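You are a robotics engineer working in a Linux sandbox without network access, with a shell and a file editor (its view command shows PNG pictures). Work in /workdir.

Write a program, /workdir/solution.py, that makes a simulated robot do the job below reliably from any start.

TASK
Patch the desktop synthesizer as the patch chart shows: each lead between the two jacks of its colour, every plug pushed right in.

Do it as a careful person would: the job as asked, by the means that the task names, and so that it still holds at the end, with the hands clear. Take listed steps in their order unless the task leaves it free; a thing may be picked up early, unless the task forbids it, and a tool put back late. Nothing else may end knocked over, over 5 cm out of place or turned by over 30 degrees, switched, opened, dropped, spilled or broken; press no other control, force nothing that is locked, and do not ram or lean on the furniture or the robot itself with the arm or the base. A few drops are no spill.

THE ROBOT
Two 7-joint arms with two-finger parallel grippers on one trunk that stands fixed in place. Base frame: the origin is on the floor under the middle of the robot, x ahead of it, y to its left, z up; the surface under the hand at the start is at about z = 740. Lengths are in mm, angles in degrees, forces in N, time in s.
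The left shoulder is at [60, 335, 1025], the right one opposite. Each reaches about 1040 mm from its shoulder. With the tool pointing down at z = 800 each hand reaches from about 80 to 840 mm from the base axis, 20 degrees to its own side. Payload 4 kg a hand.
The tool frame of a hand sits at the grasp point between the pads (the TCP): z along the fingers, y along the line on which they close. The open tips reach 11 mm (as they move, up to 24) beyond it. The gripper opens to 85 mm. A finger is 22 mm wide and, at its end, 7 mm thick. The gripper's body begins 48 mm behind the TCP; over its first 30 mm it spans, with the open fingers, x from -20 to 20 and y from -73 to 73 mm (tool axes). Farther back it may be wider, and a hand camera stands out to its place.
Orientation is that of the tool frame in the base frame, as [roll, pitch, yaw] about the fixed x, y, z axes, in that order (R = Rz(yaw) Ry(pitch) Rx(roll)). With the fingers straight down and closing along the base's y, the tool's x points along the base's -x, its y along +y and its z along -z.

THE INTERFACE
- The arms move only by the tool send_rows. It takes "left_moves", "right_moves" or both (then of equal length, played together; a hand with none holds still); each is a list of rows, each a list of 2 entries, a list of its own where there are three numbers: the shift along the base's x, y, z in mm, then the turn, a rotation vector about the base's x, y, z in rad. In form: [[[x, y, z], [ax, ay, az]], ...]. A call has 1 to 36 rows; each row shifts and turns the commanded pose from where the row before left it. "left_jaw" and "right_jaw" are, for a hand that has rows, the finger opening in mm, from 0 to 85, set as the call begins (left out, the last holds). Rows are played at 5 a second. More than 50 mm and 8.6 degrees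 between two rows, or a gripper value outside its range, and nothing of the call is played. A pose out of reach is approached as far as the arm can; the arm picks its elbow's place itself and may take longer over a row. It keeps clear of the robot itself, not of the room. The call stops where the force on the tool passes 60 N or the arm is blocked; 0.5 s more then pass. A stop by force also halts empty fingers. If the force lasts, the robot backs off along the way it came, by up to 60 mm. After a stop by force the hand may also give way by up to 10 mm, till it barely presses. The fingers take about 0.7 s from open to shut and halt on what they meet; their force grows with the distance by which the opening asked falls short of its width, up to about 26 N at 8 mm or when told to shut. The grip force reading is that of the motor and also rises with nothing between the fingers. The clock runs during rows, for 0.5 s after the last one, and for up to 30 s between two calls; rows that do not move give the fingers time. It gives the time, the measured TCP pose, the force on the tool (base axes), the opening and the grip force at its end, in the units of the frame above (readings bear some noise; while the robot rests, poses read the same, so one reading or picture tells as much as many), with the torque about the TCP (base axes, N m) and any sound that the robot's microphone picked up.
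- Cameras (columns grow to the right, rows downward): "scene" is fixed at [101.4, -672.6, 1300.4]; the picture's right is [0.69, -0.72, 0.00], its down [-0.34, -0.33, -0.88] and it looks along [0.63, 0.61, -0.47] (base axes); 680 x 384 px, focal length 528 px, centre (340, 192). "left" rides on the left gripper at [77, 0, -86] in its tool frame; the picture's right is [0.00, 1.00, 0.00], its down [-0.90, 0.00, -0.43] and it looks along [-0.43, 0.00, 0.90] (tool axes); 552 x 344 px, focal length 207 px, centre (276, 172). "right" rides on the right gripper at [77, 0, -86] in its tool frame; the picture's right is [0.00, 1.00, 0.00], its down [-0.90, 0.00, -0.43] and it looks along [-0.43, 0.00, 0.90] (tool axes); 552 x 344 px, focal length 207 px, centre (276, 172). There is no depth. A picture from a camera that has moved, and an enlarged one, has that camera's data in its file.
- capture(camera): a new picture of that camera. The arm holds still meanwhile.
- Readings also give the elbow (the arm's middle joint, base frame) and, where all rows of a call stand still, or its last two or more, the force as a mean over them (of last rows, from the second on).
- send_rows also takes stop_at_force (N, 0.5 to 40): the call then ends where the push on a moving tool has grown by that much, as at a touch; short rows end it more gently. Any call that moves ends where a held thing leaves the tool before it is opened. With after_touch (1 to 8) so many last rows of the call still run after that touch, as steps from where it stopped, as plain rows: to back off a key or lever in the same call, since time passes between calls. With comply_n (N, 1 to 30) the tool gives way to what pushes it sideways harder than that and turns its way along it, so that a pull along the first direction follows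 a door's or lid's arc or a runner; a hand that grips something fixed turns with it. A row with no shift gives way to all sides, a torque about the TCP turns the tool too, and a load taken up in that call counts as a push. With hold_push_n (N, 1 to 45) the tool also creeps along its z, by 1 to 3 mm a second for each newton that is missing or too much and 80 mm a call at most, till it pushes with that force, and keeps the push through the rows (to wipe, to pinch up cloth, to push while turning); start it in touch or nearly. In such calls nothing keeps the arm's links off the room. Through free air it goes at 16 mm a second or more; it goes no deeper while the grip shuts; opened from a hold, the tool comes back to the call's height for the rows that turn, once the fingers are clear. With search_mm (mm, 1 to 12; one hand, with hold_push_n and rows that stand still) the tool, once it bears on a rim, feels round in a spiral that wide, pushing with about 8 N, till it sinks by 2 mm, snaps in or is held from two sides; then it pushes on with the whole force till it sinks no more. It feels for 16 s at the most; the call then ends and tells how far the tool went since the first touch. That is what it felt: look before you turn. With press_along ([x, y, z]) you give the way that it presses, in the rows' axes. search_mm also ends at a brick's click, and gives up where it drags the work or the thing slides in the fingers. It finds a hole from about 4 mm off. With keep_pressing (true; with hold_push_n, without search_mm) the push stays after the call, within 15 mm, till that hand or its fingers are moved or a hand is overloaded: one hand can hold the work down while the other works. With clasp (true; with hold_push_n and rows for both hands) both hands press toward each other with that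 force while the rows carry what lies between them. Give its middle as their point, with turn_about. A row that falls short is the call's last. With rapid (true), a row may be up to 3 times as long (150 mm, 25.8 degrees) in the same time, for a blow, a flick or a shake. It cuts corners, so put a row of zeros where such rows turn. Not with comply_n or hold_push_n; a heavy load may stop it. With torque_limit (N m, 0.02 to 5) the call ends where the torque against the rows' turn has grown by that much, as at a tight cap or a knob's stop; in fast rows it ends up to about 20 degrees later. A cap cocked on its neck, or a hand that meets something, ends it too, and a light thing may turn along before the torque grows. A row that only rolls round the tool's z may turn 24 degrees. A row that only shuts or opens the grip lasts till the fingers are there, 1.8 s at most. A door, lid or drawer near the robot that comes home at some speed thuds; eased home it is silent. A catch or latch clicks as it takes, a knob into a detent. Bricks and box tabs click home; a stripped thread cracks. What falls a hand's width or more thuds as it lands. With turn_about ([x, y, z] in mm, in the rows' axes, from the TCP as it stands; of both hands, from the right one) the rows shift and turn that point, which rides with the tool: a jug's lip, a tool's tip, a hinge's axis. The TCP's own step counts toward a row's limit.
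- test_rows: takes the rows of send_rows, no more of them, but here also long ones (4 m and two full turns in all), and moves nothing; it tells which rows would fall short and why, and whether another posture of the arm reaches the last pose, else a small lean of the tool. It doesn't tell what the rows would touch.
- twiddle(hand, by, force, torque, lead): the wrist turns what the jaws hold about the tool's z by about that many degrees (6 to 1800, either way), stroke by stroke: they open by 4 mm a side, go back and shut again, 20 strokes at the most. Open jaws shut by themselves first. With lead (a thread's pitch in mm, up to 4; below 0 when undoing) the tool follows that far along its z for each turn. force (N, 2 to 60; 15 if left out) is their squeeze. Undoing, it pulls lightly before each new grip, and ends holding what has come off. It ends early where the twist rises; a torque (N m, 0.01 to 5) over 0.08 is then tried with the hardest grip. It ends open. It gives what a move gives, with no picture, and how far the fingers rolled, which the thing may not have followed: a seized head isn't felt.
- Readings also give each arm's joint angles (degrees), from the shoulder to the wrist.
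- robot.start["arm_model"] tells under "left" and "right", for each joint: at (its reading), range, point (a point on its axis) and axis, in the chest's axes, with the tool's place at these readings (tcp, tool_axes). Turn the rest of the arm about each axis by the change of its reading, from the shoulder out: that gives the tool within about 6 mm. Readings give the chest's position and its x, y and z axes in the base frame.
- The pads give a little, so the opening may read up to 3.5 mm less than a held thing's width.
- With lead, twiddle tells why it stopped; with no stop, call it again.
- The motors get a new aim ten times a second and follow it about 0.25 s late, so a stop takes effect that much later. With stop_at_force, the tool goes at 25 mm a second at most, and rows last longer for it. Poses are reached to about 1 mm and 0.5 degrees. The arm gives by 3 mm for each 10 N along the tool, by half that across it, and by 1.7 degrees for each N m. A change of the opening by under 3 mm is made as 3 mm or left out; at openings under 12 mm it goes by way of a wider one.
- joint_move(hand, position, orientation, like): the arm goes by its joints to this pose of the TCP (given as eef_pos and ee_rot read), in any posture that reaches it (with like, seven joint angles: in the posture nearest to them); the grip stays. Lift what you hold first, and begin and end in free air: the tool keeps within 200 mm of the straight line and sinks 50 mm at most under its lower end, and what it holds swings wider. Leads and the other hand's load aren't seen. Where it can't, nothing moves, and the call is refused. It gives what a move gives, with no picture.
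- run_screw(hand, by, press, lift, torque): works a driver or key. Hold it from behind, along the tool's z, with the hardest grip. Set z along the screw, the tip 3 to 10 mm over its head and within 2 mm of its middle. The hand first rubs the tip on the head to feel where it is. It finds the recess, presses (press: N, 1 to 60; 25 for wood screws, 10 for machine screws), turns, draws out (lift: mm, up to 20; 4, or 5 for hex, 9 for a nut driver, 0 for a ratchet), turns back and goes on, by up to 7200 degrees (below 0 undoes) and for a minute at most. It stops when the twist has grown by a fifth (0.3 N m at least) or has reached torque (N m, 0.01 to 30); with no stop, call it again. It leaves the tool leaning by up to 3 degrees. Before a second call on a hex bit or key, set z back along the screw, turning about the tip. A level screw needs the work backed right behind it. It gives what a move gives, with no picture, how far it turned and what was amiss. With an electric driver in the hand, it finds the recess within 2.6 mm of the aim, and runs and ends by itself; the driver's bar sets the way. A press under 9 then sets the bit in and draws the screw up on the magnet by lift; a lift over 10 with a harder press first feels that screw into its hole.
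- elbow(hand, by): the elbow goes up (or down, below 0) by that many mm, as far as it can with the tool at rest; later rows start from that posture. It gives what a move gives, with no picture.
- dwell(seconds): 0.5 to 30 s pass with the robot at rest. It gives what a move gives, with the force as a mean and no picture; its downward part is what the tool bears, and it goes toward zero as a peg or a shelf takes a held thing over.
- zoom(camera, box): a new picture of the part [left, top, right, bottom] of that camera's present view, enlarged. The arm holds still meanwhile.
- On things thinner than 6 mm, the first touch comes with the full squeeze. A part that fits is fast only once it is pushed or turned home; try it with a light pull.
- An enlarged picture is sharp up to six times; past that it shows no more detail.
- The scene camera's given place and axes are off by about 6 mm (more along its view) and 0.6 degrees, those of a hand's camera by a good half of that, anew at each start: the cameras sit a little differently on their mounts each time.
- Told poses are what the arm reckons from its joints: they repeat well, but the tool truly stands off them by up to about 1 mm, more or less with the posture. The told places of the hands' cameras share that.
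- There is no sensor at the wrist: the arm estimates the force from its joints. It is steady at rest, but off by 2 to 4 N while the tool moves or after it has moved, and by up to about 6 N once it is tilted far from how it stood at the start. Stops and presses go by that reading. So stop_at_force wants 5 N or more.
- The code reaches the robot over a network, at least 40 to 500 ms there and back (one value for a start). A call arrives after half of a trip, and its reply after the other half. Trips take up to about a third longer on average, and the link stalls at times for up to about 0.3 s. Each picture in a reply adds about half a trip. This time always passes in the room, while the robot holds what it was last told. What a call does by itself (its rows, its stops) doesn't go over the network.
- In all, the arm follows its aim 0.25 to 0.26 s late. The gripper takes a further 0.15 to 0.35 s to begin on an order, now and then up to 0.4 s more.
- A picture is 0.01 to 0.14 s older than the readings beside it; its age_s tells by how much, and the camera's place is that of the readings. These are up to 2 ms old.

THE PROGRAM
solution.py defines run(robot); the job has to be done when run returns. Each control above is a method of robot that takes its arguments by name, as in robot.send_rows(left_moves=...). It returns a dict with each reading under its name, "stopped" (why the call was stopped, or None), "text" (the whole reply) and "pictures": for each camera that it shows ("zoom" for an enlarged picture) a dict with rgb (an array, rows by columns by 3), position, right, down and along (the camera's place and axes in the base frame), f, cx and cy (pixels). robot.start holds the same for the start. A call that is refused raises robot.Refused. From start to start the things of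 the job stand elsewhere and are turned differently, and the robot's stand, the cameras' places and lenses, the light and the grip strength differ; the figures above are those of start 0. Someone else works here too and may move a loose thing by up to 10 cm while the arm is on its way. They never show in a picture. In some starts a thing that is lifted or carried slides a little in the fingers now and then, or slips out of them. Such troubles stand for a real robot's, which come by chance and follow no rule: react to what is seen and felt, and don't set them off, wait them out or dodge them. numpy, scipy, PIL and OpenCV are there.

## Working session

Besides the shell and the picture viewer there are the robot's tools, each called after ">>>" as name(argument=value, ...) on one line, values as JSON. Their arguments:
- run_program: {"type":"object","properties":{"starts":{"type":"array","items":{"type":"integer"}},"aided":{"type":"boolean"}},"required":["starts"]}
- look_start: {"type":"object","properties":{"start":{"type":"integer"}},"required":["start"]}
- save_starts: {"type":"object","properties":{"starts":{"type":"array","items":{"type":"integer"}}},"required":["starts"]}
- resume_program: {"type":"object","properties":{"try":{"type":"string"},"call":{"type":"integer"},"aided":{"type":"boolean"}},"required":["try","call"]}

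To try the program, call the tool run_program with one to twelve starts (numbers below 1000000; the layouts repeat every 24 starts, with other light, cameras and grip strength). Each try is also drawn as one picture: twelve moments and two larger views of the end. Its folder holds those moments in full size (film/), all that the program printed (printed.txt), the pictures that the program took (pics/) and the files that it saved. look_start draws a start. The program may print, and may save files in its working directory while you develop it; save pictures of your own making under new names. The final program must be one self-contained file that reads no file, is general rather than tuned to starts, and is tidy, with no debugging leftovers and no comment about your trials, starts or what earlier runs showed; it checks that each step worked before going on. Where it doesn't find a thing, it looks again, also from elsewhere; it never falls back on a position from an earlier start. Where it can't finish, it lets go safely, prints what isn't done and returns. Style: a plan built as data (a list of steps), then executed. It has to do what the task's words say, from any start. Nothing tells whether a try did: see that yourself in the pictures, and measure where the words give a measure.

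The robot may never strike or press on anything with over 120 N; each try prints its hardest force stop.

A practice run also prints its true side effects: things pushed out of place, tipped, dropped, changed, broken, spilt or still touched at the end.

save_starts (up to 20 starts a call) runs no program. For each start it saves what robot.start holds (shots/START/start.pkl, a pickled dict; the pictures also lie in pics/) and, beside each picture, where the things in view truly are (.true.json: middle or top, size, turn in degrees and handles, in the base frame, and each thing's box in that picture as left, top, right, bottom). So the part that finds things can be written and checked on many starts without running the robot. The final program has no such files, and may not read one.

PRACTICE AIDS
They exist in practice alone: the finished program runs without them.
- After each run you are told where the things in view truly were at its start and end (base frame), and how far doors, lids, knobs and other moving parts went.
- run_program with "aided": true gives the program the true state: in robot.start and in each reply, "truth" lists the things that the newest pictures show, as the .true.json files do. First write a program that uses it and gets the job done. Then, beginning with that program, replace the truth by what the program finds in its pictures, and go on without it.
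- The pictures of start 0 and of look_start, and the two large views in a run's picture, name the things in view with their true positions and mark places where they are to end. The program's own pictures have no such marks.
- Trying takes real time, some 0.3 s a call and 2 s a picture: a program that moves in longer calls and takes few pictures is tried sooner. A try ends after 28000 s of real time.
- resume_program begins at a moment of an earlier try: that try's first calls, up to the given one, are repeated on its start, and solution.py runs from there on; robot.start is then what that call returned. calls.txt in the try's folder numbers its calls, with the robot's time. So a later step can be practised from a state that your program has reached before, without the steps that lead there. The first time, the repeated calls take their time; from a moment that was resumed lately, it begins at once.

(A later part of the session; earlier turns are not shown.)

```bash
cd /workdir && cat s1_vision.py
```

```text
"""Patches the desktop synthesizer as its patch chart shows.

One hand lifts a lead by a plug, the other catches the plug that dangles, and each
pushes its plug into the jack that the chart marks with the lead's colour.
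Lengths are in mm, angles in degrees, forces in N.
"""
from collections import Counter, namedtuple

import cv2
import numpy as np
from scipy.optimize import least_squares
from scipy.spatial.transform import Rotation, Slerp

UP = np.array([0., 0., 1.])

# The synthesizer: jacks about its middle, front row first, each row from the left.
JACKS = np.array([[x, 157.5 - 35 * column, 0] for x in (-60, -12) for column in range(10)])
PANEL_OVER_BOARD, PANEL_OVER_TABLE = 46.0, 60.0
PANEL_GUESS = np.array([700., 80., 800.])

# A plug, measured from the middle of its body.
RADIUS, HALF_BODY, PIN = 6.0, 12.0, 14.0
TO_TIP = HALF_BODY + PIN

# The inner corner of an open fingertip on the camera's side, in the tool's axes.
OPEN_FINGERTIP = np.array([11., 41.4, 7.4])

# The chart: where it draws the jacks, on a sheet of 400 by 300, and its inks relative to the paper.
CHART_JACKS = np.array([[57.3 + 31.75 * column, v] for v in (178.5, 133) for column in range(10)])
INKS = {'white': (1.02, 1.04, 1.06), 'green': (.25, .68, .35), 'yellow': (1.01, .88, .22),
        'red': (.87, .26, .24), 'pink': (1.04, .64, .86), 'orange': (1.01, .56, .22),
        'purple': (.57, .34, .82), 'blue': (.24, .42, .89)}
UNUSED_JACK = (.58, .59, .58)

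Plug = namedtuple('Plug', 'centre axis score')


# ---------------------------------------------------------------- geometry

def unit(v):
    v = np.asarray(v, float)
    return v / np.linalg.norm(v, axis=-1, keepdims=True)


def ramp(x, low, high):
    return np.clip((x - low) / (high - low), 0, 1)


def about_z(angle):
    return Rotation.from_euler('z', angle, degrees=True).as_matrix()


def heading(angle):
    return about_z(angle)[:, 0]


def bearing(v):
    return float(np.degrees(np.arctan2(v[1], v[0])))


def grid(centre, yaw, half_x, half_y, step):
    """Level grid of points about a centre."""
    x, y = (np.arange(-round(h / step), round(h / step) + 1) * step for h in (half_x, half_y))
    local = np.stack(np.broadcast_arrays(x[:, None], y[None, :], 0.), -1)
    return np.asarray(centre) + local @ about_z(yaw).T


class View:
    """A picture with its camera, corrected by an error: shift and turn on its mount, shift of its hand."""

    def __init__(self, picture, hand, tool, error):
        self.rgb = picture['rgb'].astype(np.float32)
        self.hand, self.tool, self.f = hand, tool, picture['f']
        self.middle = np.array([picture['cx'], picture['cy']])
        self.told = (np.array(picture['position'], float),
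                     np.stack([picture['right'], picture['down'], picture['along']], 1))
        self.correct(error)

    def correct(self, error):
        eye, axes = self.told
        self.eye = eye + axes @ error[:3] + error[6:]
        self.axes = axes @ Rotation.from_rotvec(error[3:6], degrees=True).as_matrix()

    def project(self, points):
        q = (np.asarray(points) - self.eye) @ self.axes
        return self.middle + self.f * q[..., :2] / np.maximum(q[..., 2:], 1e-3)

    def rays(self, pixels):
        q = (np.asarray(pixels) - self.middle) / self.f
        return unit(np.concatenate([q, np.ones_like(q[..., :1])], -1) @ self.axes.T)

    def sample(self, points, image=None):
        """The picture's values at these places; NaN outside it."""
        image = self.rgb if image is None else image
        pixels = np.clip(self.project(points) - 0.5, -9, 9999).astype(np.float32)
        count = pixels[..., 0].size
        block = np.resize(pixels, (-(-count // 1024), 1024, 2))
        values = cv2.remap(image, block, None, cv2.INTER_LINEAR, borderValue=(np.nan,) * 4)
        return values.reshape(-1, image.shape[2])[:count].reshape(*pixels.shape[:-1], -1)


# ---------------------------------------------------------------- the synthesizer

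def find_panel(views):
    """Rough middle and yaw of a dark panel between two red cheeks, or None."""
    best, pose = 1.3, None
    for yaw in range(-14, 15, 2):
        points = grid(PANEL_GUESS, yaw, 260, 480, 2.)
        red, dark = [], []
        for view in views:
            rgb = view.sample(points)
            light = rgb.sum(-1) + 10
            red.append(ramp(rgb[..., 0] / light, 0.45, 0.55))
            dark.append(ramp(light / np.nanpercentile(light, 90), 0.75, 0.6)
                        * ramp(np.ptp(rgb, axis=-1) / (rgb.max(-1) + 5), 0.5, 0.4))
        red, dark = (np.nan_to_num(np.fmax.reduce(np.array(m))) for m in (red, dark))
        cheek = cv2.blur(red, (4, 94)) - 0.5 * cv2.blur(red, (4, 120))
        score = 2 * np.minimum(np.roll(cheek, 92, 1), np.roll(cheek, -92, 1)) + cv2.blur(dark, (176, 94))
        if score.max() > best:
            best, pose = score.max(), (points[np.unravel_index(score.argmax(), score.shape)], yaw)
    return pose


def jack_response(view, points, step):
    """How much each point of a grid looks like a dark hole in a nut."""
    r = np.hypot(*np.mgrid[-8:8.01:step, -8:8.01:step])
    ring = (ramp(r, 1.5, 2.3) * (1 - 0.65 * ramp(r, 5.1, 5.9))).astype(np.float32)
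    grey = np.sqrt(view.sample(points).sum(-1))
    smooth = cv2.GaussianBlur(np.nan_to_num(grey), (0, 0), 0.5 / step)
    response = np.pad(cv2.matchTemplate(smooth, ring, cv2.TM_CCOEFF_NORMED), len(ring) // 2)
    response[cv2.dilate(np.isnan(grey).astype(np.uint8), np.ones_like(ring, np.uint8)) > 0] = 0
    return response


def find_jack_rows(views, centre, yaw, empty):
    """Middle and yaw at which the empty jacks fit the pictures, or None."""
    points = grid(centre, yaw, 110, 200, 0.5)
    response = np.max([jack_response(view, points, 0.5) for view in views], 0)
    response = np.clip(cv2.dilate(response, np.ones((7, 7), np.uint8)), 0, 1) ** 2
    dx, dy = np.mgrid[-25:25.1, -14:14.1]
    best, pose = 0.3, None
    for turn in np.arange(-4, 4.1, 0.5):
        jacks = JACKS[empty] @ about_z(turn).T
        i = np.rint((dx[..., None] + jacks[:, 0] + 110) * 2).astype(int)
        j = np.rint((dy[..., None] + jacks[:, 1] + 200) * 2).astype(int)
        score = cv2.blur(response[i, j].mean(-1), (3, 3))
        k = np.unravel_index(score.argmax(), score.shape)
        if score[k] > best:
            best, pose = score[k], (centre + about_z(yaw) @ [dx[k], dy[k], 0], yaw + turn)
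    return pose


def spot_jacks(view, jacks, within):
    """The empty jacks that show near where they are expected: {number: place}."""
    found = {}
    for number, jack in enumerate(jacks):
        if unit(view.eye - jack)[2] < 0.4:
            continue
        points = grid(jack, 0, 8 + within, 8 + within, 0.25)
        response = jack_response(view, points, 0.25)
        k = np.unravel_index(response.argmax(), response.shape)
        if response[k] > 0.72 and np.abs(points[k] - jack).max() < within - 0.5:
            found[number] = points[k]
    return found


def settle(views, centre, yaw, empty):
    """Middle and yaw refined on the empty jacks that show, or None where too few do."""
    expected = centre + JACKS @ about_z(yaw).T
    seen = [(number, place) for view in views for number, place in spot_jacks(view, expected, 4).items() if number in empty]
    note('settle', [n for n, _ in seen])  #dev
    if len({number for number, _ in seen}) < 3:
        return None
    numbers, places = map(list, zip(*seen))
    x = least_squares(lambda x: (x[:2] + (JACKS[numbers] @ about_z(x[2]).T - places)[:, :2]).ravel(),
                      [*centre[:2], yaw], loss='soft_l1').x
    return np.r_[x[:2], centre[2]], x[2]


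def spot_fingertips(view):
    """Inner corners of the open fingertips, dark against the board: [(true place, pixel)]."""
    position, axes = view.tool
    light = cv2.GaussianBlur(view.rgb.max(-1), (0, 0), 0.7)[..., None]
    y, z = np.mgrid[-12:12:0.2, -12:12:0.2]
    shifts = np.stack([0 * y, y, z], -1).reshape(-1, 1, 3)
    found = []
    for side in (1, -1):
        corner = OPEN_FINGERTIP * [1, side, 1]
        steps = []
        for along, outward in ((np.outer([1, 1.5, 2], [0, side, 0]), [0, 0, 0.45]),
                               (np.outer([3, 6, 9, 12, 15], [-1, 0, 0]), [0, -0.45 * side, 0])):
            outer, inner = (np.nan_to_num(view.sample(position + (corner + along + shifts + way) @ axes.T, light)[..., 0])
                            for way in (np.array(outward), -np.array(outward)))
            steps.append(((outer - inner) / (outer + inner + 20)).mean(-1))
        score = sum(steps) + np.minimum(*steps)
        if score.max() > 0.8:
            found.append((position + axes @ corner, view.project(position + axes @ (corner + shifts[score.argmax(), 0]))))
    return found


def adjust(views, finger_views, centre, yaw):
    """Fits the panel's pose and the errors of both cameras to the jacks and fingertips seen."""
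    expected = centre + JACKS @ about_z(yaw).T
    seen = [spot_jacks(view, expected, 16) for view in views]
    if any(sum(len(s) >= 4 for v, s in zip(views, seen) if v.hand == hand) < 2 for hand in ('left', 'right')):
        return None
    pixels = [view.project(np.reshape(list(s.values()), (-1, 3))) for view, s in zip(views, seen)]
    tips = [(view, place, pixel) for view in finger_views for place, pixel in spot_fingertips(view)]

    def off(view, places, pixel):
        distance = np.linalg.norm(places - view.eye, axis=-1, keepdims=True)
        error = ((view.project(places) - pixel) * distance / view.f / 0.25).ravel()
        return error / (1 + (error / 3) ** 2) ** 0.25

    def errors(x):
        return {'left': x[4:13], 'right': x[13:22]}

    def misfit(x):
        error = errors(x)
        jacks = x[:3] + JACKS @ about_z(x[3]).T
        terms = [own / np.repeat([2.5, 0.3, 0.8], 3) for own in error.values()]
        for view, numbers, pixel, slack in zip(views, seen, pixels, x[22:].reshape(-1, 6)):
            view.correct(error[view.hand] + np.r_[0, 0, 0, slack])
            terms += [slack / np.repeat([0.05, 0.25], 3), off(view, jacks[list(numbers)], pixel)]
        for view, place, pixel in tips:
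            view.correct(error[view.hand])
            terms.append(off(view, place + error[view.hand][6:], pixel))
        return np.concatenate(terms)

    x = least_squares(misfit, np.r_[centre, yaw, np.zeros(18 + 6 * len(views))]).x
    note('adjust', [len(s) for s in seen], len(tips), misfit(x)[-8:], x[:22], misfit(x).std())  #dev
    return (x[:3], x[3], errors(x)) if misfit(x).std() < 1.2 else None


# ---------------------------------------------------------------- the chart

def chart_corners(view):
    """Corners of the largest light sheet in a picture, top left to bottom right, or None."""
    light = cv2.threshold(cv2.GaussianBlur(view.rgb, (0, 0), 0.8).min(-1).astype(np.uint8), 0, 1, cv2.THRESH_OTSU)[1]
    for operation, size in ((cv2.MORPH_CLOSE, 5), (cv2.MORPH_OPEN, 25)):
        light = cv2.morphologyEx(light, operation, cv2.getStructuringElement(cv2.MORPH_ELLIPSE, (size, size)))
    shapes = cv2.findContours(light, cv2.RETR_EXTERNAL, cv2.CHAIN_APPROX_SIMPLE)[0]
    hull = cv2.convexHull(max(shapes, key=cv2.contourArea)) if shapes else []
    if len(hull) < 5 or cv2.contourArea(hull) < 8000:
        return None
    corners = cv2.approxPolyN(hull.astype(np.float32), 4).reshape(-1, 2)
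    if len(corners) != 4:
        return None
    rays = view.rays(corners + 0.5)
    downward = np.argsort(-rays[:, 2] / rays[:, 0])
    return corners[[k for edge in (downward[:2], downward[2:]) for k in sorted(edge, key=lambda k: -bearing(rays[k]))]]


def read_chart(view):
    """({colour: its two jacks}, the paper's colour), or None where the chart isn't clear."""
    corners = chart_corners(view)
    if corners is None:
        return None
    warp = cv2.getPerspectiveTransform(corners, np.float32([[0, 0], [400, 0], [0, 300], [400, 300]]))
    sheet = cv2.warpPerspective(view.rgb, warp, (400, 300))
    v, u = np.mgrid[:300, :400]
    terms = np.stack([np.ones_like(u), u, v, u * u, u * v, v * v], -1).astype(float)
    paper = margin = (abs(u - 200) > 168) | (abs(v - 120) > 94)
    for _ in range(12):
        white = np.maximum(terms @ np.linalg.lstsq(terms[paper], sheet[paper], rcond=None)[0], 1)
        paper = margin & ((sheet / white).mean(-1) > 0.975) & ((sheet / white).min(-1) > 0.9)
    names, inks = [*INKS, None], np.array([*INKS.values(), UNUSED_JACK])
    distance = np.linalg.norm(cv2.blur(sheet / white, (7, 7))[:, :, None] - inks, axis=-1)
    share = np.tile(np.linspace(0, 1, 10), 2)[:, None]
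    ends = np.stack(np.meshgrid(*[np.arange(-10, 11, 2)] * 4), -1).reshape(-1, 1, 4)
    u, v = np.rint(CHART_JACKS + ends[..., :2] * (1 - share) + ends[..., 2:] * share).astype(int).transpose(2, 0, 1)
    best = distance.min(-1)[v, u].mean(-1).argmin()
    patch = {}
    for number, marker in enumerate(distance[v[best], u[best]]):
        if marker.min() > 0.3:
            return None
        patch.setdefault(names[marker.argmin()], []).append(number)
    patch.pop(None, None)
    complete = patch and all(len(pair) == 2 for pair in patch.values())
    return (patch, np.median(white, (0, 1))) if complete else None


# ---------------------------------------------------------------- plugs

# Outline of a plug as (along the pin, across): body sides, strain relief, front rim, rear rim.
SIDES = np.array([(s, k * r) for s, r in [(10, 6), (6, 6), (2, 6), (-2, 6), (-6, 6), (-10, 6), (-15, 3.7), (-18, 3.2)]
                  for k in (-1, 1)])
RIMS = np.array([(12, -4), (12, -1.5), (12, 1.5), (12, 4), (-12, -5.1), (-12, 5.1)])
CORE = np.array([(s, x) for s in (-9, -3, 3, 9) for x in (-3, 0, 3)])
PARTS = np.array([0, 1] * 6 + [3, 4] * 2 + [2] * 4 + [3, 4])[:, None] == np.arange(5)


def chroma(rgb):
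    r, g, b = np.moveaxis(np.asarray(rgb), -1, 0)
    return ((r - g) / 2 ** .5 + 1j * (r + g - 2 * b) / 6 ** .5) / (r + g + b + 0.03)


def colour_map(view, colour, paper):
    """Per pixel: two chroma values, the lightness, and the likeness to a lead's colour."""
    rgb = cv2.GaussianBlur(view.rgb, (0, 0), 0.8) / paper
    tint, light = chroma(rgb), rgb.mean(-1)
    if colour == 'white':
        like = ramp(abs(tint), 0.075, 0.04) * ramp(light, 0.2, 0.45)
    else:
        q = tint / chroma(INKS[colour])
        like = ramp(abs(np.angle(q)), 0.40, 0.22) * ramp(abs(q), 0.38, 0.6) * ramp(rgb.max(-1), 0.03, 0.08)
    return np.dstack([tint.real, tint.imag, 0.12 * np.log(light + 0.05), like]).astype(np.float32)


def outline(eye, centre, axis, gap):
    """Points in a plug's body, just inside its outline and just outside, as seen from the eye."""
    centre, axis = centre[..., None, :], axis[..., None, :]
    sight = unit(centre - eye)
    across = unit(np.cross(axis, sight))
    ahead, depth = np.cross(sight, across), np.cross(across, axis)
    depth = depth * np.sign(np.sum(depth * ahead, -1, keepdims=True))

    def place(table):
        return centre + table[:, :1] * axis + table[:, 1:] * across

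    end = np.sign(RIMS[:, :1])
    edge = np.concatenate([place(SIDES), place(RIMS) + end * depth * np.sqrt(RADIUS ** 2 - RIMS[:, 1:] ** 2)], -2)
    outward = np.concatenate([np.sign(SIDES[:, 1:]) * across, end * ahead], -2)
    return place(CORE), edge - gap * outward, edge + gap * outward


def plug_score(maps, centre, axis, gap):
    """How well plugs at these poses explain the pictures, about 0.5 to 0.8 for a true one."""
    total = 0
    for view, image in maps:
        core, inner, outer = (view.sample(points, image) for points in outline(view.eye, centre, axis, gap))
        own = core[..., :3].mean(-2, keepdims=True)
        step = np.linalg.norm(outer[..., :3] - own, axis=-1) - np.linalg.norm(inner[..., :3] - own, axis=-1)
        parts = np.nan_to_num(step / (abs(step) + 0.04)) @ (PARTS / PARTS.sum(0))
        total = total + np.nan_to_num(core[..., 3]).mean(-1) * (0.6 * parts.mean(-1) + 0.4 * parts.min(-1))
    return total / len(maps)


def fit_plug(maps, centre, axis, shifts, tilts):
    """Refines a plug's pose; shifts and tilts span how far off its centre and axis may be."""
    shifts, tilts = np.reshape(shifts, (-1, 3)), np.reshape(tilts, (-1, 3))
    rng, k = np.random.default_rng(0), len(shifts)
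    mean = np.zeros(k + len(tilts))
    spread = np.eye(len(mean))
    for gap in np.geomspace(2.0, 0.6, 9):
        x = rng.multivariate_normal(mean, spread, 400)
        score = plug_score(maps, centre + x[:, :k] @ shifts, unit(axis + x[:, k:] @ tilts), gap)
        best = x[np.argsort(-score)[:40]]
        mean, spread = best.mean(0), 1.5 * np.cov(best.T).reshape(spread.shape) + 0.05 * spread
    centre, axis = centre + mean[:k] @ shifts, unit(axis + mean[k:] @ tilts)
    return Plug(centre, axis, float(plug_score(maps, centre, axis, 1.5)))


def lying_plugs(maps, centre, half_x, half_y):
    """Plugs that lie level at the height of this centre and near it, the clearest first."""
    view, image = maps[0]
    points = grid(centre, 0, half_x, half_y, 1.5)
    like = np.nan_to_num(view.sample(points, image)[..., 3])
    x, y = np.mgrid[-18:19, -18:19] * 1.5
    angles, responses = np.arange(0, 360, 15), []
    for angle in angles:
        c, s, _ = heading(angle)
        along, across = x * c + y * s, abs(y * c - x * s)
        inside = (abs(along) < 12) & (across < 5.5) | (along <= -12) & (along > -22) & (across < 2.5)
        around = ((abs(along + 1) < 21) & (across < 11) & ~((abs(along) < 14) & (across < 7.5))
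                  & ~((along < 0) & (across < 5)))
        responses.append(cv2.filter2D(like, -1, (inside / inside.sum() - around / around.sum()).astype(np.float32)))
    response, turn, found = np.max(responses, 0), np.argmax(responses, 0), []
    for _ in range(5):
        k = np.unravel_index(response.argmax(), response.shape)
        if response[k] < 0.3:
            break
        response[np.linalg.norm(points - points[k], axis=-1) < 11] = 0
        axis = heading(angles[turn[k]])
        plug = max((fit_plug(maps, points[k], way * axis, 2 * np.eye(3)[:2], 0.15 * np.cross(UP, axis))
                    for way in (1, -1)), key=lambda p: p.score)
        if plug.score > 0.3 and all(np.linalg.norm(plug.centre - p.centre) > 10 for p in found):
            found.append(plug)
    return sorted(found, key=lambda p: -p.score)


def standing_plug(one_map, jack):
    """How far the plug in a jack stands out, and how clearly it shows."""
    across = unit(np.cross(UP, one_map[0].eye - jack))
    plug = fit_plug([one_map], jack + (HALF_BODY + 2) * UP, -UP, [3 * UP, 0.5 * across], [])
    return plug.centre[2] - jack[2] - HALF_BODY, plug.score


def hanging_plug(maps, guess):
    """The plug that hangs pin down near the guess."""
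    level, upright = np.arange(-80, 81, 4.), np.arange(-48, 49, 4.)
    points = guess + np.stack(np.meshgrid(level, level, upright), -1).reshape(-1, 3)
    like = sum(np.nan_to_num(view.sample(points, image)[:, 3]) for view, image in maps)
    points = points[np.argsort(-like)[:6000]]
    score = plug_score(maps, points, np.tile(-UP, (len(points), 1)), 3.)
    return fit_plug(maps, points[score.argmax()], -UP, 2.5 * np.eye(3), 0.06 * np.eye(3)[:2])
```

```bash
cd /workdir && cat s2_arms.py
```

```text
# ---------------------------------------------------------------- the arms

SIDE = {'left': 1, 'right': -1}
OTHER = {'left': 'right', 'right': 'left'}
SHOULDER = {hand: np.array([60., 335. * side, 1025.]) for hand, side in SIDE.items()}
POSTURE = [-10, 35, -50, 95, 45, 55, 130]
WRIST_BEHIND_TCP, LONGEST_REACH = 309.5, 712.0
CAMERA = np.array([77., 0., -86.])
CAMERA_AXES = np.array([[0, -.903, -.429], [1, 0, 0], [0, -.429, .903]])
STILL = [[0, 0, 0], [0, 0, 0]]

# A plug is held aslant of the fingers, so that its cable clears the palm and its pin the fingertips.
SLANT = 35.0
PIN_WAY = np.array([np.sin(np.radians(SLANT)), 0, np.cos(np.radians(SLANT))])
BESIDE_PIN = np.array([PIN_WAY[2], 0, -PIN_WAY[0]])
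FINGER_CORNER = np.array([-11., 0., 24.])
CAUGHT_AT = -11.5 * BESIDE_PIN + 18.5 * PIN_WAY

# A plug in the tool's axes, and whether it can be plugged in from that grip.
Grip = namedtuple('Grip', 'centre axis handy')
STANDING = Grip(CAUGHT_AT + 3.5 * PIN_WAY, PIN_WAY, True)

# An opening that frees a plug and lets no cable in beside it.
LOOSE = 17


class Trouble(Exception):
    """A step did not work out."""


def tool_axes(z, x):
    z = unit(z)
    x = unit(x - z * (x @ z))
    return np.stack([x, np.cross(z, x), z], 1)


def leaning(azimuth, lean=SLANT):
    """Fingers down, leaning so that they point toward the azimuth, the camera underneath."""
    lean = np.radians(lean)
    return tool_axes(heading(azimuth) * np.sin(lean) - UP * np.cos(lean), -UP)


def scooping(azimuth, dip=SLANT):
    """Fingers toward the azimuth and dipping by so much, the camera on top."""
    dip = np.radians(dip)
    return tool_axes(heading(azimuth) * np.cos(dip) - UP * np.sin(dip), UP)


def between(first, second, share):
    """Axes part of the way from one to the other: the fingers swing straight while the tool rolls about them."""
    swing = Rotation.align_vectors([second[:, 2]], [first[:, 2]])[0]
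    roll = Rotation.from_matrix(first.T @ swing.as_matrix().T @ second)
    swing, roll = (Rotation.from_rotvec(share * turn.as_rotvec()).as_matrix() for turn in (swing, roll))
    return swing @ first @ roll


def stretch(hand, position, axes):
    """Distance from the shoulder to the wrist at this pose of the tool."""
    return np.linalg.norm(position - WRIST_BEHIND_TCP * axes[:, 2] - SHOULDER[hand])


def within_reach(hand, position, axes):
    """The pose, drawn level toward the shoulder as far as the arm's reach asks."""
    arm = position - WRIST_BEHIND_TCP * axes[:, 2] - SHOULDER[hand]
    level, room = arm * [1, 1, 0], np.sqrt(max(LONGEST_REACH ** 2 - arm[2] ** 2, 0))
    return position - max(0, np.linalg.norm(level) - room) * unit(level), axes


class Arms:
    """Moves the hands and takes their pictures."""

    def __init__(self, robot):
        self.robot, self.reading = robot, robot.start
        self.error = {hand: np.zeros(9) for hand in SIDE}
        self.lens = robot.start['pictures']
        self.snapped = False

    def pose(self, hand):
        return (self.reading[hand + '_eef_pos'] + self.error[hand][6:],
                Rotation.from_euler('xyz', self.reading[hand + '_ee_rot'], degrees=True).as_matrix())

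    def width(self, hand):
        return self.reading[hand + '_width']

    def send(self, rows, jaws=None, **options):
        options.update({hand + '_moves': moves for hand, moves in rows.items()})
        options.update({hand + '_jaw': width for hand, width in (jaws or {}).items()})
        self.reading = self.robot.send_rows(**options)
        self.snapped = self.heard('snap') or self.snapped
        report(self.reading, rows)  #dev
        if self.heard('pop'): say('POP')  #dev
        if self.heard('thud'): say('THUD')  #dev

    def grip(self, hand, width):
        self.send({hand: [STILL]}, {hand: width})

    def shift(self, hand, steps):
        self.send({hand: [[step.tolist(), [0, 0, 0]] for step in steps]})

    def wait(self, seconds):
        self.reading = self.robot.dwell(seconds=seconds)

    def rows_through(self, ways, speed, easing, turning=8.3):
        """Rows that take the hands through their poses together, averaged over so many rows."""
        ways = {hand: [self.pose(hand), *way] for hand, way in ways.items()}
        places = {hand: np.array([p for p, _ in way], float) for hand, way in ways.items()}
        turns = {hand: Rotation.from_matrix([axes for _, axes in way]) for hand, way in ways.items()}
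        legs = [np.linalg.norm(np.diff(p, axis=0), axis=1) / speed for p in places.values()]
        legs += [np.degrees((r[1:] * r[:-1].inv()).magnitude()) / turning for r in turns.values()]
        knots = np.r_[0, np.cumsum(np.max(legs, 0) + 1e-6)]
        times = np.pad(np.linspace(0, knots[-1], int(np.ceil(knots[-1])) + 1), easing - 1, 'edge')
        windows = np.lib.stride_tricks.sliding_window_view(times, easing)
        rows = {}
        for hand in ways:
            shifts = np.diff([np.interp(windows, knots, p).mean(1) for p in places[hand].T]).T
            axes = Rotation.concatenate([Slerp(knots, turns[hand])(window).mean() for window in windows])
            rows[hand] = np.stack([shifts, (axes[1:] * axes[:-1].inv()).as_rotvec()], 1).tolist()
        return rows

    def move(self, ways, speed=48., easing=3, jaws=None, **options):
        """Takes each hand through its list of (position, axes); tells whether all arrived."""
        rows = self.rows_through(ways, speed, easing)
        for first in range(0, len(next(iter(rows.values()))), 36):
            self.send({hand: moves[first:first + 36] for hand, moves in rows.items()}, jaws, **options)
            if self.reading['stopped']:
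                return False
        return all(self.is_at(hand, *way[-1]) for hand, way in ways.items())

    def can_reach(self, hand, way):
        rows = self.rows_through({hand: way}, 150, 1, 25)[hand][:36]
        return 'fall short' not in self.robot.test_rows(**{hand + '_moves': rows})['text']

    def heard(self, sound):
        return any(line.startswith('heard') and sound in line for line in self.reading['text'].splitlines())

    def is_wound_up(self, hand):
        return np.abs(np.subtract(self.reading[hand + '_joint angles'], POSTURE)).max() > 100

    def is_at(self, hand, position, axes):
        here, turned = self.pose(hand)
        return np.linalg.norm(here - position) < 4 and Rotation.from_matrix(turned @ axes.T).magnitude() < 0.05

    def unwind(self, hand, position, axes):
        """Goes to a pose in free air by the joints, into the usual posture."""
        try:
            self.reading = self.robot.joint_move(
                hand=hand, position=list(map(float, position)), like=POSTURE,
                orientation=Rotation.from_matrix(axes).as_euler('xyz', degrees=True).tolist())
            report(self.reading, [hand], 'unwind')  #dev
        except self.robot.Refused:
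            note('unwind refused')  #dev
            self.move({hand: [(position, axes)]})

    def look(self, hand, point=None, size=None):
        """A picture from a hand: the whole view, or enlarged to so many mm about a point."""
        if point is None:
            reply = self.robot.capture(camera=hand)
            picture = reply['pictures'][hand]
        else:
            position, axes = self.pose(hand)
            lens = self.lens[hand]
            middle = np.array([lens['cx'], lens['cy']])
            q = ((point - position) @ axes - CAMERA) @ CAMERA_AXES
            depth = max(q[2], 1.)
            half = middle * np.clip(lens['f'] * size / depth / 2 / middle[1], 1 / 6, 1)
            pixel = np.clip(middle + lens['f'] * q[:2] / depth, half, 2 * middle - half)
            reply = self.robot.zoom(camera=hand, box=[int(v) for v in (*(pixel - half), *(pixel + half))])
            picture = reply['pictures']['zoom']
        keep(picture, hand, self, reply)  #dev
        return View(picture, hand, self.pose(hand), self.error[hand])
```

```bash
cd /workdir && sed -n 1,300p s3_job.py
```

```text
# ---------------------------------------------------------------- the job

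SETBACKS_PER_LEAD = 6

# How far a plug stands out of its jack: at the detent, and at most when it is right in.
AT_DETENT, RIGHT_IN = 6.5, 1.3

# Where a plug comes down beside its jack, one try after the other, to get past the cables.
DESCENTS = [(-18, 0), (20, 0), (-10, -13), (-10, 13)]


class Job:
    """What is known of the scene, and the steps of the plan."""

    def __init__(self, robot):
        self.arms = Arms(robot)
        self.centre, self.yaw = None, 0.
        self.patch, self.paper = {}, {}
        self.lying = {}             # colour: its plugs, where they were last seen
        self.lead = None            # the colour being worked on
        self.held = {}              # hand: its Grip
        self.plugged = {}           # jack: how far its plug stands out
        self.setbacks = Counter()

    @property
    def jacks(self):
        return self.centre + JACKS @ about_z(self.yaw).T

    @property
    def empty(self):
        return [jack for jack in range(len(JACKS)) if jack not in self.plugged]

    def is_in(self, jack):
        return self.plugged.get(jack, np.inf) < RIGHT_IN

    def near_synth(self, x, y, z):
        return self.centre + about_z(self.yaw) @ [x, y, z]

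    def drop_to(self, point):
        """How far the panel, board or table under a point is below the panel."""
        x, y, _ = abs((point - self.centre) @ about_z(self.yaw))
        return 0. if x < 95 and y < 190 else PANEL_OVER_BOARD if x < 162 and y < 442 else PANEL_OVER_TABLE

    def maps(self, views, colour):
        return [(view, colour_map(view, colour, self.paper[view.hand])) for view in views]

    def go(self, ways, *pace, **options):
        if not self.arms.move(ways, *pace, **options):
            raise Trouble('a hand did not get where it was sent')

    def both(self, pose_of, **options):
        self.arms.move({hand: [pose_of(side)] for hand, side in SIDE.items()}, **options)

    def rest(self, hand):
        return np.array([540., 0.6 * self.centre[1] + 270 * SIDE[hand], self.centre[2] + 220]), leaning(0, 25)

    def turning_place(self, hand, y, height):
        """Where a hand rolls over between its two ways of working, camera on top and camera underneath."""
        return np.array([560, y, self.centre[2] + height]), scooping(-55 * SIDE[hand], 50)

    def park(self, hand):
        arms = self.arms
        position, axes = arms.pose(hand)
        raised = within_reach(hand, np.r_[position[:2], max(position[2], self.centre[2] + 170)], axes)
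        rolled = [self.turning_place(hand, position[1], 220)] if axes[2, 0] > 0 else []
        if not arms.move({hand: [raised, *rolled, self.rest(hand)]}) or arms.is_wound_up(hand):
            arms.unwind(hand, *self.rest(hand))

    # ---- looking the scene over

    def find_synth(self):
        arms = self.arms
        for hand, side in SIDE.items():
            if arms.is_wound_up(hand):
                arms.unwind(hand, [500, 60 + 270 * side, 1080], leaning(0, 15))
        for x, spread, z in ((560, 200, 1020), (600, 130, 1100), (520, 280, 1100)):
            self.both(lambda side: ([x, 60 + spread * side, z], leaning(0, 15)), jaws={'left': 85, 'right': 85})
            pose = find_panel([arms.look(hand) for hand in SIDE])
            if pose:
                self.centre, self.yaw = pose
                return
        raise Trouble('the synthesizer was not found')

    def read_the_chart(self):
        readings = []
        for x, y, z, size in ((-70, 130, 300, 400), (-50, 100, 280, 480), (-90, 170, 330, 560)):
            self.both(lambda side: (self.near_synth(x, y * side, z), leaning(-10 * side, 45)))
            for hand in SIDE:
                found = read_chart(self.arms.look(hand, self.near_synth(265, 0, 80), size))
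                if found:
                    readings.append(found[0])
                    self.paper[hand] = found[1]
            note('chart', readings, self.paper)  #dev
            if readings and len(self.paper) == 2 and readings.count(readings[-1]) >= 2:
                self.patch = readings[-1]
                return
        raise Trouble('the chart could not be read')

    def over_leads(self, side):
        return self.near_synth(-20, 345 * side, 130), scooping(-72 * side, 55)

    def measure_jacks(self):
        arms = self.arms

        def pictures(pose_of, size):
            self.both(pose_of)
            return [arms.look(hand, self.near_synth(-35, 70 * side, 0), size) for hand, side in SIDE.items()]

        for shift in (0, -20, 20):
            views = pictures(lambda side: (self.near_synth(shift - 60, 110 * side, 100), leaning(0, 12)), 170)
            pose = find_jack_rows(views, self.centre, self.yaw, self.empty)
            if not pose:
                continue
            views += pictures(lambda side: (self.near_synth(shift - 90, 100 * side, 95), leaning(-25 * side)), 150)
            views += pictures(lambda side: (self.near_synth(shift - 40, 190 * side, 130), scooping(-75 * side, 60)), 200)
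            self.both(self.over_leads)
            fingers = [arms.look(hand, arms.pose(hand)[0] + 8 * arms.pose(hand)[1][:, 0], 80) for hand in SIDE]
            fit = adjust(views, fingers, *pose)
            if fit:
                self.centre, self.yaw, arms.error = fit
                return
        raise Trouble('the jacks were not found')

    def look_for(self, colours, pose_of, y, drops):
        """Notes the plugs that lie about y to either side of the synthesizer, so far below its panel."""
        self.both(pose_of)
        found = {colour: [] for colour in colours}
        for hand, side in SIDE.items():
            view = self.arms.look(hand, self.near_synth(0, y * side, -drops[0]), 240)
            for colour in colours:
                maps = self.maps([view], colour)
                for drop in drops:
                    plugs = lying_plugs(maps, self.near_synth(0, y * side, RADIUS - drop), 210, 130)
                    found[colour] += [plug for plug in plugs if self.drop_to(plug.centre) == drop]
        note('lying', {c: [(p.centre.round(), round(p.score, 2)) for p in found[c]] for c in found})  #dev
        self.lying.update({colour: sorted(plugs, key=lambda p: -p.score)[:2] for colour, plugs in found.items() if plugs})
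        self.arms.move({hand: [self.rest(hand)] for hand in SIDE})

    def find_leads(self):
        self.look_for(self.patch, self.over_leads, 280, [PANEL_OVER_BOARD])

    def search(self, colour):
        """Looks for a lead beside the synthesizer, on and before it, and farther out."""
        drops = [PANEL_OVER_BOARD, PANEL_OVER_TABLE, 0.]
        for pose_of, y in ((self.over_leads, 280),
                           (lambda side: (self.near_synth(-50, 110 * side, 230), leaning(0, 12)), 90),
                           (lambda side: (self.near_synth(-120, 400 * side, 200), leaning(25 * side, 25)), 500)):
            self.look_for([colour], pose_of, y, drops)
            if colour in self.lying:
                return
        raise Trouble(f'the {colour} lead was not found')

    def follow_synth(self):
        """Checks that the jacks are still where they were, and finds them anew if not."""
        views = [self.arms.look(hand, self.near_synth(-35, 0, 0), 260) for hand in SIDE]
        pose = find_jack_rows(views, self.centre, self.yaw, self.empty)
        if not pose:
            rough = find_panel([self.arms.look(hand) for hand in SIDE])
            pose = rough and find_jack_rows(views, np.r_[rough[0][:2], self.centre[2]], rough[1], self.empty)
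        pose = pose and settle(views, *pose, self.empty)
        note('follow', pose and (pose[0] - self.centre, pose[1] - self.yaw))  #dev
        if pose and np.abs(pose[0] + JACKS @ about_z(pose[1]).T - self.jacks).max() > 2:
            say('SYNTH', (pose[0] - self.centre)[:2].round(), round(pose[1] - self.yaw, 1))  #dev
            self.centre, self.yaw = pose

    # ---- taking a lead in both hands

    def holds_plug(self, hand):
        return 9 < self.arms.width(hand) < 14

    def check_grips(self):
        if not all(map(self.holds_plug, self.held)):
            raise Trouble(f'a {self.lead} plug is not in the fingers')

    def grasp(self, hand, plug, backward, dip):
        """Grasp of a lying plug along or against its pin, turned as far as the reach asks: (turn, pose, grip)."""
        radial = bearing(plug.centre - SHOULDER[hand])
        off = (bearing(plug.axis) + 180 * backward - radial + 180) % 360 - 180
        for turn in range(0, 60, 3):
            azimuth = radial + off - np.sign(off) * turn
            axes, ahead = scooping(azimuth, dip), heading(azimuth)
            position = plug.centre - RADIUS * UP - 4.5 * ahead - axes @ FINGER_CORNER
            if abs(off) - turn < 112 and stretch(hand, position, axes) < LONGEST_REACH:
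                break
        behind = [plug.centre - step * ahead for step in (40, 80, 120)]
        if dip == SLANT and any(self.drop_to(point) < self.drop_to(plug.centre) - 20 for point in behind):
            turn += 90
        grip = Grip((plug.centre - UP - position) @ axes, (-ahead if backward else ahead) @ axes, dip == SLANT)
        return turn, (position, axes), grip

    def approach(self, hand, position, axes):
        hover = position - 55 * axes[:, 2] + 15 * UP
        return [self.turning_place(hand, position[1], 200), within_reach(hand, hover + 90 * UP, axes), (hover, axes)]

    def choose_grasp(self, plugs):
        """Prefers the front plug, a grip to plug in from, and fingers that need not turn the plug."""
        choices = []
        for rank, plug in enumerate(sorted(plugs, key=lambda p: p.centre[0])):
            for hand, side in SIDE.items():
                across = side * (plug.centre[1] - self.centre[1]) < 0
                for style in ((False, SLANT), (False, 65), (True, 65)):
                    turn, pose, grip = self.grasp(hand, plug, *style)
                    choices.append((turn + 15 * (not grip.handy) + 40 * rank + 25 * across, hand, plug, style, pose))
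        for _, hand, plug, style, pose in sorted(choices, key=lambda choice: choice[0])[:6]:
            if self.arms.can_reach(hand, self.approach(hand, *pose) + [pose]):
                return hand, plug, style
        raise Trouble(f'the {self.lead} lead is out of reach')

    def pick(self, colour):
        """Takes a plug and whisks it up over its twin, before that can roll into another lead."""
        arms = self.arms
        if colour not in self.lying:
            self.search(colour)
        plugs = self.lying.pop(colour)
        hand, plug, style = self.choose_grasp(plugs)
        to_twin = sum(other.centre - plug.centre for other in plugs) * [1, 1, 0]
        self.go({hand: self.approach(hand, *self.grasp(hand, plug, *style)[1])}, jaws={hand: 30})
        seen = lying_plugs(self.maps([arms.look(hand, plug.centre, 90)], colour), plug.centre, 25, 25)
        seen = [p for p in seen if np.linalg.norm(p.centre - plug.centre) < 20 and p.axis @ plug.axis > 0.9]
        note('pick', colour, hand, style, plug, seen)  #dev
        if not seen:
            raise Trouble(f'the {colour} plug is no longer where it was seen')
        turn, (position, axes), self.held[hand] = self.grasp(hand, seen[0], *style)
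        self.go({hand: [(position + 18 * UP, axes), (position - 0.3 * UP, axes)]}, 12, 2)
        level, aside = scooping(bearing(axes[:, 2])), to_twin + 70 * plug.axis
        lift = [within_reach(hand, position + height * UP + share * aside, between(axes, level, share))
                for height, share in ((100, 0.15), (200, 0.45), (320, 1), (420, 1))]
        arms.send({hand: [STILL] + arms.rows_through({hand: lift}, 145, 1, 25)[hand]}, {hand: 0}, rapid=True)
        self.check_grips()
        arms.move({hand: [self.turning_place(hand, position[1], 410), self.hang_pose(hand)]}, easing=5)

    def hang_point(self, hand):
        return np.array([self.centre[0] - 130, np.clip(self.centre[1] + 100 * SIDE[hand], -250, 250), self.centre[2] + 130])

    def hang_pose(self, hand):
        """Pose at which the free plug dangles at the hang point, given how the cable leaves the hand."""
        azimuth, grip = -25 * SIDE[hand], self.held[hand]
        axes = leaning(azimuth)
        cable = -axes @ grip.axis
        bend = (np.degrees(np.arctan2(cable @ heading(azimuth), -cable[2])) + 90) % 360 - 90
        out, down = (np.interp(bend, (-90, 0, 90, 180), arc) for arc in ((-90, 0, 90, 50), (335, 389, 335, 272)))
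        return self.hang_point(hand) + [-out, 0, down] - axes @ grip.centre, axes

    def catch_pose(self, hand, point, back=0., up=0.):
        azimuth = -52 * SIDE[hand]
        return point - leaning(azimuth) @ CAUGHT_AT - back * heading(azimuth) + up * UP, leaning(azimuth)

    def watch_hanging(self, colour, guess):
        """The plug that dangles near the guess, once it has stopped swinging."""
        last = None
        for count in range(12):
            self.arms.wait(0.5 if last else 2.5 + count)
            self.check_grips()
            plug = hanging_plug(self.maps([self.arms.look(hand, guess, 150) for hand in SIDE], colour), guess)
            note('hanging', colour, plug, 'off', plug.centre - guess)  #dev
            if plug.score > 0.35 and last and np.linalg.norm(plug.centre - last.centre) < 2:
                if count > 4: say('swing', count)  #dev
                return plug
            last = plug if plug.score > 0.35 else None
        raise Trouble(f'the hanging {colour} plug was not seen at rest')

    def catch(self, colour):
        arms = self.arms
        holder, = self.held
        hand, hanging = OTHER[holder], self.hang_pose(holder)
        if not arms.is_at(holder, *hanging):
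            arms.move({holder: [hanging]}, easing=5)
        guess = self.hang_point(holder) + arms.pose(holder)[0] - hanging[0]
        self.go({hand: [self.catch_pose(hand, guess, 95, 100)]}, jaws={hand: 46})
        plug = self.watch_hanging(colour, guess)
        self.go({hand: [self.catch_pose(hand, plug.centre, 45, 10), self.catch_pose(hand, plug.centre)]}, 25)
        arms.grip(hand, 0)
        position, axes = arms.pose(hand)
        self.held[hand] = Grip((plug.centre - position) @ axes * [1, 0, 1], unit(plug.axis @ axes * [1, 0, 1]), True)
        self.check_grips()

    def ready_pose(self, side):
        return self.near_synth(-70, 80 * side, 225), leaning(-25 * side, 25)

    def make_ready(self, colour):
        """Brings both plugs over the synthesizer; one that lies awkwardly is let go and caught anew."""
        self.both(self.ready_pose, easing=5)
        self.check_grips()
        for hand in [hand for hand, grip in self.held.items() if not grip.handy]:
            point = self.hang_point(OTHER[hand])
            self.arms.move({hand: [self.catch_pose(hand, point, 0, 60)], OTHER[hand]: [self.hang_pose(OTHER[hand])]}, 30)
            self.arms.grip(hand, 46)
            del self.held[hand]
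            self.catch(colour)
            self.both(self.ready_pose, easing=5)
        self.follow_synth()

    # ---- plugging in

    def over(self, hand, jack, offset, grip=None):
        """Pose that holds the plug upright with its tip at an offset from a jack."""
        grip = grip or self.held[hand]
        tip = grip.centre + TO_TIP * grip.axis
        for turn in range(20, 51, 5):
            axes = leaning(-turn * SIDE[hand], np.degrees(np.arctan2(grip.axis[0], grip.axis[2])))
```

```bash
cd /workdir && sed -n 300,580p s3_job.py
```

```text
            axes = leaning(-turn * SIDE[hand], np.degrees(np.arctan2(grip.axis[0], grip.axis[2])))
            if stretch(hand, self.jacks[jack] - axes @ tip, axes) < 690:
                break
        return self.jacks[jack] + offset - axes @ tip, axes

    def depth(self, hand, jack):
        return (self.over(hand, jack, 0)[0] - self.arms.pose(hand)[0])[2]

    def bring(self, colour, jack):
        """Brings a plug over its jack so that the slack falls backward; tells which hand has it."""
        if len(self.held) == 1:
            hand, = self.held
            behind = max(b for b in range(0, 61, 15)
                         if not b or stretch(hand, *self.over(hand, jack, [b, 0, 70])) < LONGEST_REACH)
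            offsets = [behind, 30 * SIDE[hand], 130], [behind, 0, 70], [0, 0, 50], [0, 0, 10]
            self.go({hand: [self.over(hand, jack, offset) for offset in offsets]}, 28, 2)
            return hand
        twin, = set(self.patch[colour]) - {jack}
        hand = 'left' if (jack % 10, jack) < (twin % 10, twin) else 'right'
        other, apart = OTHER[hand], self.jacks[twin] - self.jacks[jack]
        aside = np.array([0, SIDE[other] * max(0, 170 - abs(apart[1])), 0])
        waiting = aside + UP * np.sqrt(max(215 ** 2 - np.sum((apart + aside) ** 2), 60 ** 2))
        self.go({hand: [self.over(hand, jack, offset) for offset in ([-20, 0, 200], 130 * UP, 10 * UP)],
                 other: [self.over(other, twin, offset) for offset in (aside + [-30, 0, 200], aside + 180 * UP, waiting)]}, 36)
        return hand

    def find_hole(self, hand, jack):
        """Lowers the pin into the jack, feeling round where it meets the rim; tells whether it is in."""
        arms = self.arms
        for width, sweep in ((6, []), (9, [[-12, 0, 10], [-12, 0, 2], [6, 0, 2], [0, 0, 3]])):
            if sweep:
                arms.move({hand: [self.over(hand, jack, offset) for offset in [10 * UP] + sweep]}, 5, 1)
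            arms.move({hand: [self.over(hand, jack, -16 * UP)]}, 2, 1, stop_at_force=8)
            touched = self.depth(hand, jack)
            say('', self.lead[:2] + hand[0], round(touched))  #dev
            if touched > 5:
                return True
            arms.send({hand: [STILL] * 6}, hold_push_n=9, search_mm=width, press_along=[0, 0, -1])
            say('s', round(self.depth(hand, jack)))  #dev
            self.check_grips()
            if self.depth(hand, jack) > min(touched + 3, 5) > -1:
                return True
        return False

    def round_plug(self, hand, jack):
        """Pose that has the fingers high on the body of the plug that stands in a jack."""
        return self.over(hand, jack, (self.plugged[jack] - PIN) * UP, STANDING)

    def regrip(self, hand, jack):
        """Grips the plug that stands in a jack anew, so that nothing strains it sideways."""
        arms = self.arms
        position, axes = self.round_plug(hand, jack)
        position += axes[:, 1] * ((arms.pose(hand)[0] - position) @ axes[:, 1])
        if self.holds_plug(hand):
            arms.grip(hand, LOOSE)
        arms.move({hand: [(position, axes)]}, 5, 1)
        arms.grip(hand, 0)
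        self.held[hand] = STANDING
        self.check_grips()

    def push(self, hand, jack, lean):
        """Pushes harder and harder till the plug snaps in, and loosens the fingers.

        The arm bends outward under load, so the push leans toward the shoulder.
        """
        out, travel = self.plugged[jack], 0
        way = lean * unit((SHOULDER[hand] - self.jacks[jack]) * [1, 1, 0]) - UP
        for step in (out + 10, 4, 4, 4):
            count = int(np.ceil(step / 3))
            self.arms.shift(hand, [way * step / count] * count)
            travel += step
            if self.arms.snapped:
                break
        say('p' + 'xS'[self.arms.snapped] + str(round((travel - out - 10) / 4)) + '/' + str(round(self.arms.reading[hand + '_force'][2])))  #dev
        self.arms.shift(hand, [(-travel * way - out * UP) / 3] * 3)
        self.arms.grip(hand, LOOSE)

    def stands_out(self, hand, jack):
        view = self.arms.look(hand, self.jacks[jack] + 18 * UP, 70)
        out = standing_plug(self.maps([view], self.lead)[0], self.jacks[jack])[0]
        true = [t['centre'][2] - 809 for t in keep.truth or [] if 'plug' in t['name'] and np.linalg.norm(t['centre'][:2] - self.jacks[jack][:2]) < 6]  #dev
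        say(f'h{out:.1f}' + (f'({true[0]:.0f})' if true else ''))  #dev
        out = true[0] if true and TRUST else out  #dev
        return float(np.clip(out, 0, AT_DETENT))

    def draw_out(self, hand, jack):
        self.regrip(hand, jack)
        self.go({hand: [self.over(hand, jack, 15 * UP)]}, 4, 1)
        del self.plugged[jack]
        self.check_grips()

    def insert(self, hand, jack):
        """Finds the jack from just above it and pushes the plug home."""
        self.check_grips()
        self.arms.snapped = False
        self.arms.look(hand, self.jacks[jack] + 15 * UP, 90)  #dev
        if not self.find_hole(hand, jack):
            self.lift_clear(hand, self.over(hand, jack, 130 * UP)[0])
            self.held[hand] = self.held[hand]._replace(handy=self.setbacks[self.lead] % 2 == 0)
            raise Trouble(f'the {self.lead} plug did not find its jack')
        self.plugged[jack] = AT_DETENT
        for lean in (0.28, 0.12):
            self.regrip(hand, jack)
            self.push(hand, jack, lean)
            self.plugged[jack] = max(self.stands_out(hand, jack), 0 if self.arms.snapped else RIGHT_IN)
            if self.arms.snapped:
                return

    def free_cables(self, hand, jack):
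        """A plug that won't go right in has a cable under it: it is drawn out and comes down another way."""
        for x, y in DESCENTS:
            if self.is_in(jack):
                return
            say('AGAIN', x, y)  #dev
            self.draw_out(hand, jack)
            self.lift_clear(hand, self.over(hand, jack, 85 * UP)[0])
            self.go({hand: [self.over(hand, jack, offset) for offset in ([x, y, 85], [x, y, 8], [0, 0, 8])]}, 10, 1)
            self.insert(hand, jack)

    def lift_clear(self, hand, position):
        """Raises a hand out of the cables, easing off any that it catches."""
        arms = self.arms
        axes = arms.pose(hand)[1]
        ahead = unit(axes[:, 2] * [1, 1, 0])
        for ease in (15 * ahead - 8 * UP, -20 * ahead - 8 * UP, 20 * axes[:, 1] - 8 * UP, -20 * axes[:, 1] - 8 * UP):
            if arms.move({hand: [(position, axes)]}, 25, 1, stop_at_force=6):
                return
            say('CAUGHT', round(arms.pose(hand)[0][2] - self.centre[2]))  #dev
            arms.move({hand: [(arms.pose(hand)[0] + ease, axes)]}, 12, 1)
        arms.move({hand: [(position, axes)]}, 10, 1)

    def let_go(self, hand):
        self.arms.grip(hand, 20)
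        self.held.pop(hand, None)
        position, axes = self.arms.pose(hand)
        self.lift_clear(hand, position + 120 * UP - 70 * axes[:, 2] * [1, 1, 0])
        self.park(hand)

    def plug_in(self, colour, jack):
        if len(self.held) == 1 and self.setbacks[colour]:
            self.follow_synth()
        hand = self.bring(colour, jack)
        self.insert(hand, jack)
        self.free_cables(hand, jack)
        self.let_go(hand)

    # ---- putting things right

    def reach_for(self, jack):
        """Puts a hand's fingers round the plug that stands in a jack; tells which hand."""
        hand = 'left' if self.jacks[jack][1] > 0.5 * self.centre[1] else 'right'
        position, axes = self.round_plug(hand, jack)
        back = axes[:, 2] * [1, 1, 0]
        self.go({hand: [(position + 150 * UP - 110 * back, axes), (position + 50 * UP - 55 * back, axes)]}, jaws={hand: 22})
        self.held[hand] = STANDING
        self.go({hand: [(position, axes)]}, 5, 1, stop_at_force=14)
        return hand

    def reseat(self, colour, jack):
        hand = self.reach_for(jack)
        say('', 'RESEAT', jack)  #dev
        self.free_cables(hand, jack)
        self.let_go(hand)

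    def unplug(self, colour, jack):
        """Draws a lead whose other end is loose out of its jack and up, to catch that end."""
        hand = self.reach_for(jack)
        self.draw_out(hand, jack)
        self.lift_clear(hand, within_reach(hand, *self.over(hand, jack, [-60, 0, 400]))[0])

    def inspect(self):
        """Looks at all plugs once more, from four sides."""
        views = []
        for x, y, z, azimuth, lean in ((-120, 110, 130, -10, 35), (-70, 150, 130, -40, 35)):
            self.both(lambda side: (self.near_synth(x, y * side, z), leaning(azimuth * side, lean)))
            views += [self.arms.look(hand, self.near_synth(-35, 70 * side, 15), 170) for hand, side in SIDE.items()]
        self.arms.move({hand: [self.rest(hand)] for hand in SIDE})
        bare = Counter(jack for view in views for jack in spot_jacks(view, self.jacks, 3))
        for colour, jacks in self.patch.items():
            maps = self.maps(views, colour)
            for jack in set(jacks) & set(self.plugged):
                seen = [out for out, score in (standing_plug(one, self.jacks[jack]) for one in maps) if score > 0.35]
                note('inspect', colour, jack, np.round(seen, 1), bare[jack])  #dev
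                if bare[jack] and min(seen, default=np.inf) > PIN - 3:
                    del self.plugged[jack]
                elif min(seen, default=0) > 2 * RIGHT_IN:
                    self.plugged[jack] = min(*seen, AT_DETENT)

    def put_down(self):
        """Lays the lead in the hands down beside the synthesizer, or lets go of it if its other end is in."""
        if len(self.held) == 2:
            self.both(lambda side: (self.near_synth(-125, 75 * side, 15), leaning(-30 * side)))
        for hand in list(self.held):
            if len(self.held) == 1 and not any(jack in self.plugged for jack in self.patch[self.lead]):
                self.arms.move({hand: [(self.near_synth(-40, 300 * SIDE[hand], z), leaning(0)) for z in (380, 30)]}, 25)
            self.let_go(hand)

    def recover(self):
        """After a setback: frees the hands that hold nothing of use, and gives a lead up after too many."""
        self.setbacks[self.lead] += 1
        for hand in SIDE:
            if hand in self.held and not self.holds_plug(hand):
                self.arms.grip(hand, 30)
                del self.held[hand]
                position, axes = self.arms.pose(hand)
                self.lift_clear(hand, position - 60 * axes[:, 2])
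            if hand not in self.held:
                self.park(hand)
        stuck = (len(self.held) == 1 and not next(iter(self.held.values())).handy
                 and any(jack in self.plugged for jack in self.patch[self.lead]))
        if stuck or self.setbacks[self.lead] >= SETBACKS_PER_LEAD:
            self.put_down()

    # ---- the plan

    def unfinished(self):
        return [colour for colour, jacks in self.patch.items() if not all(map(self.is_in, jacks))]

    def plan(self):
        """The steps that remain, as (action, arguments): the lead in hand, then the others from the back to the front."""
        def turn(colour):
            in_hand = bool(self.held) and colour == self.lead
            return not in_hand, -min((plug.centre[0] for plug in self.lying.get(colour, [])), default=0)

        steps = []
        for colour in sorted(self.unfinished(), key=turn):
            if self.setbacks[colour] >= SETBACKS_PER_LEAD:
                continue
            jacks = self.patch[colour]
            empty = [jack for jack in jacks if jack not in self.plugged]
            in_hand = len(self.held) if colour == self.lead else 0
            if empty and not in_hand:
                steps.append(('pick', colour) if empty == jacks else ('unplug', colour, *set(jacks) - set(empty)))
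                empty, in_hand = jacks, 1
            if empty == jacks:
                steps += [('catch', colour)] * (in_hand == 1) + [('make_ready', colour)]
            steps += [('plug_in', colour, jack) for jack in empty]
            steps += [('reseat', colour, jack) for jack in jacks if jack not in empty and not self.is_in(jack)]
        return steps + [('inspect',)] if steps else []


SURVEY = [('find_synth',), ('read_the_chart',), ('measure_jacks',), ('find_leads',)]


def execute(job, plan):
    """Carries the steps out in their order; tells whether all of them worked."""
    try:
        for action, *arguments in plan:
            checkpoint(job, [(action, *arguments)])  #dev
            job.lead = arguments[0] if arguments else None
            getattr(job, action)(*arguments)
    except Trouble as trouble:
        print('Setback:', trouble)
        note('SETBACK', trouble)  #dev
        return False
    return True


def run(robot):
    robot = Counted(robot)  #dev
    job = Job(robot)
    if resumed(job):  #dev
        SURVEY.clear()  #dev
    if not execute(job, SURVEY):
        print('Not done: no lead is patched.')
        return
    while plan := job.plan():
        if execute(job, plan):
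            job.setbacks.update(job.unfinished())
        else:
            job.recover()
    left = job.unfinished()
    print('Not done: ' + ', '.join(left) if left else 'All leads are patched.')
    finish()  #dev
```

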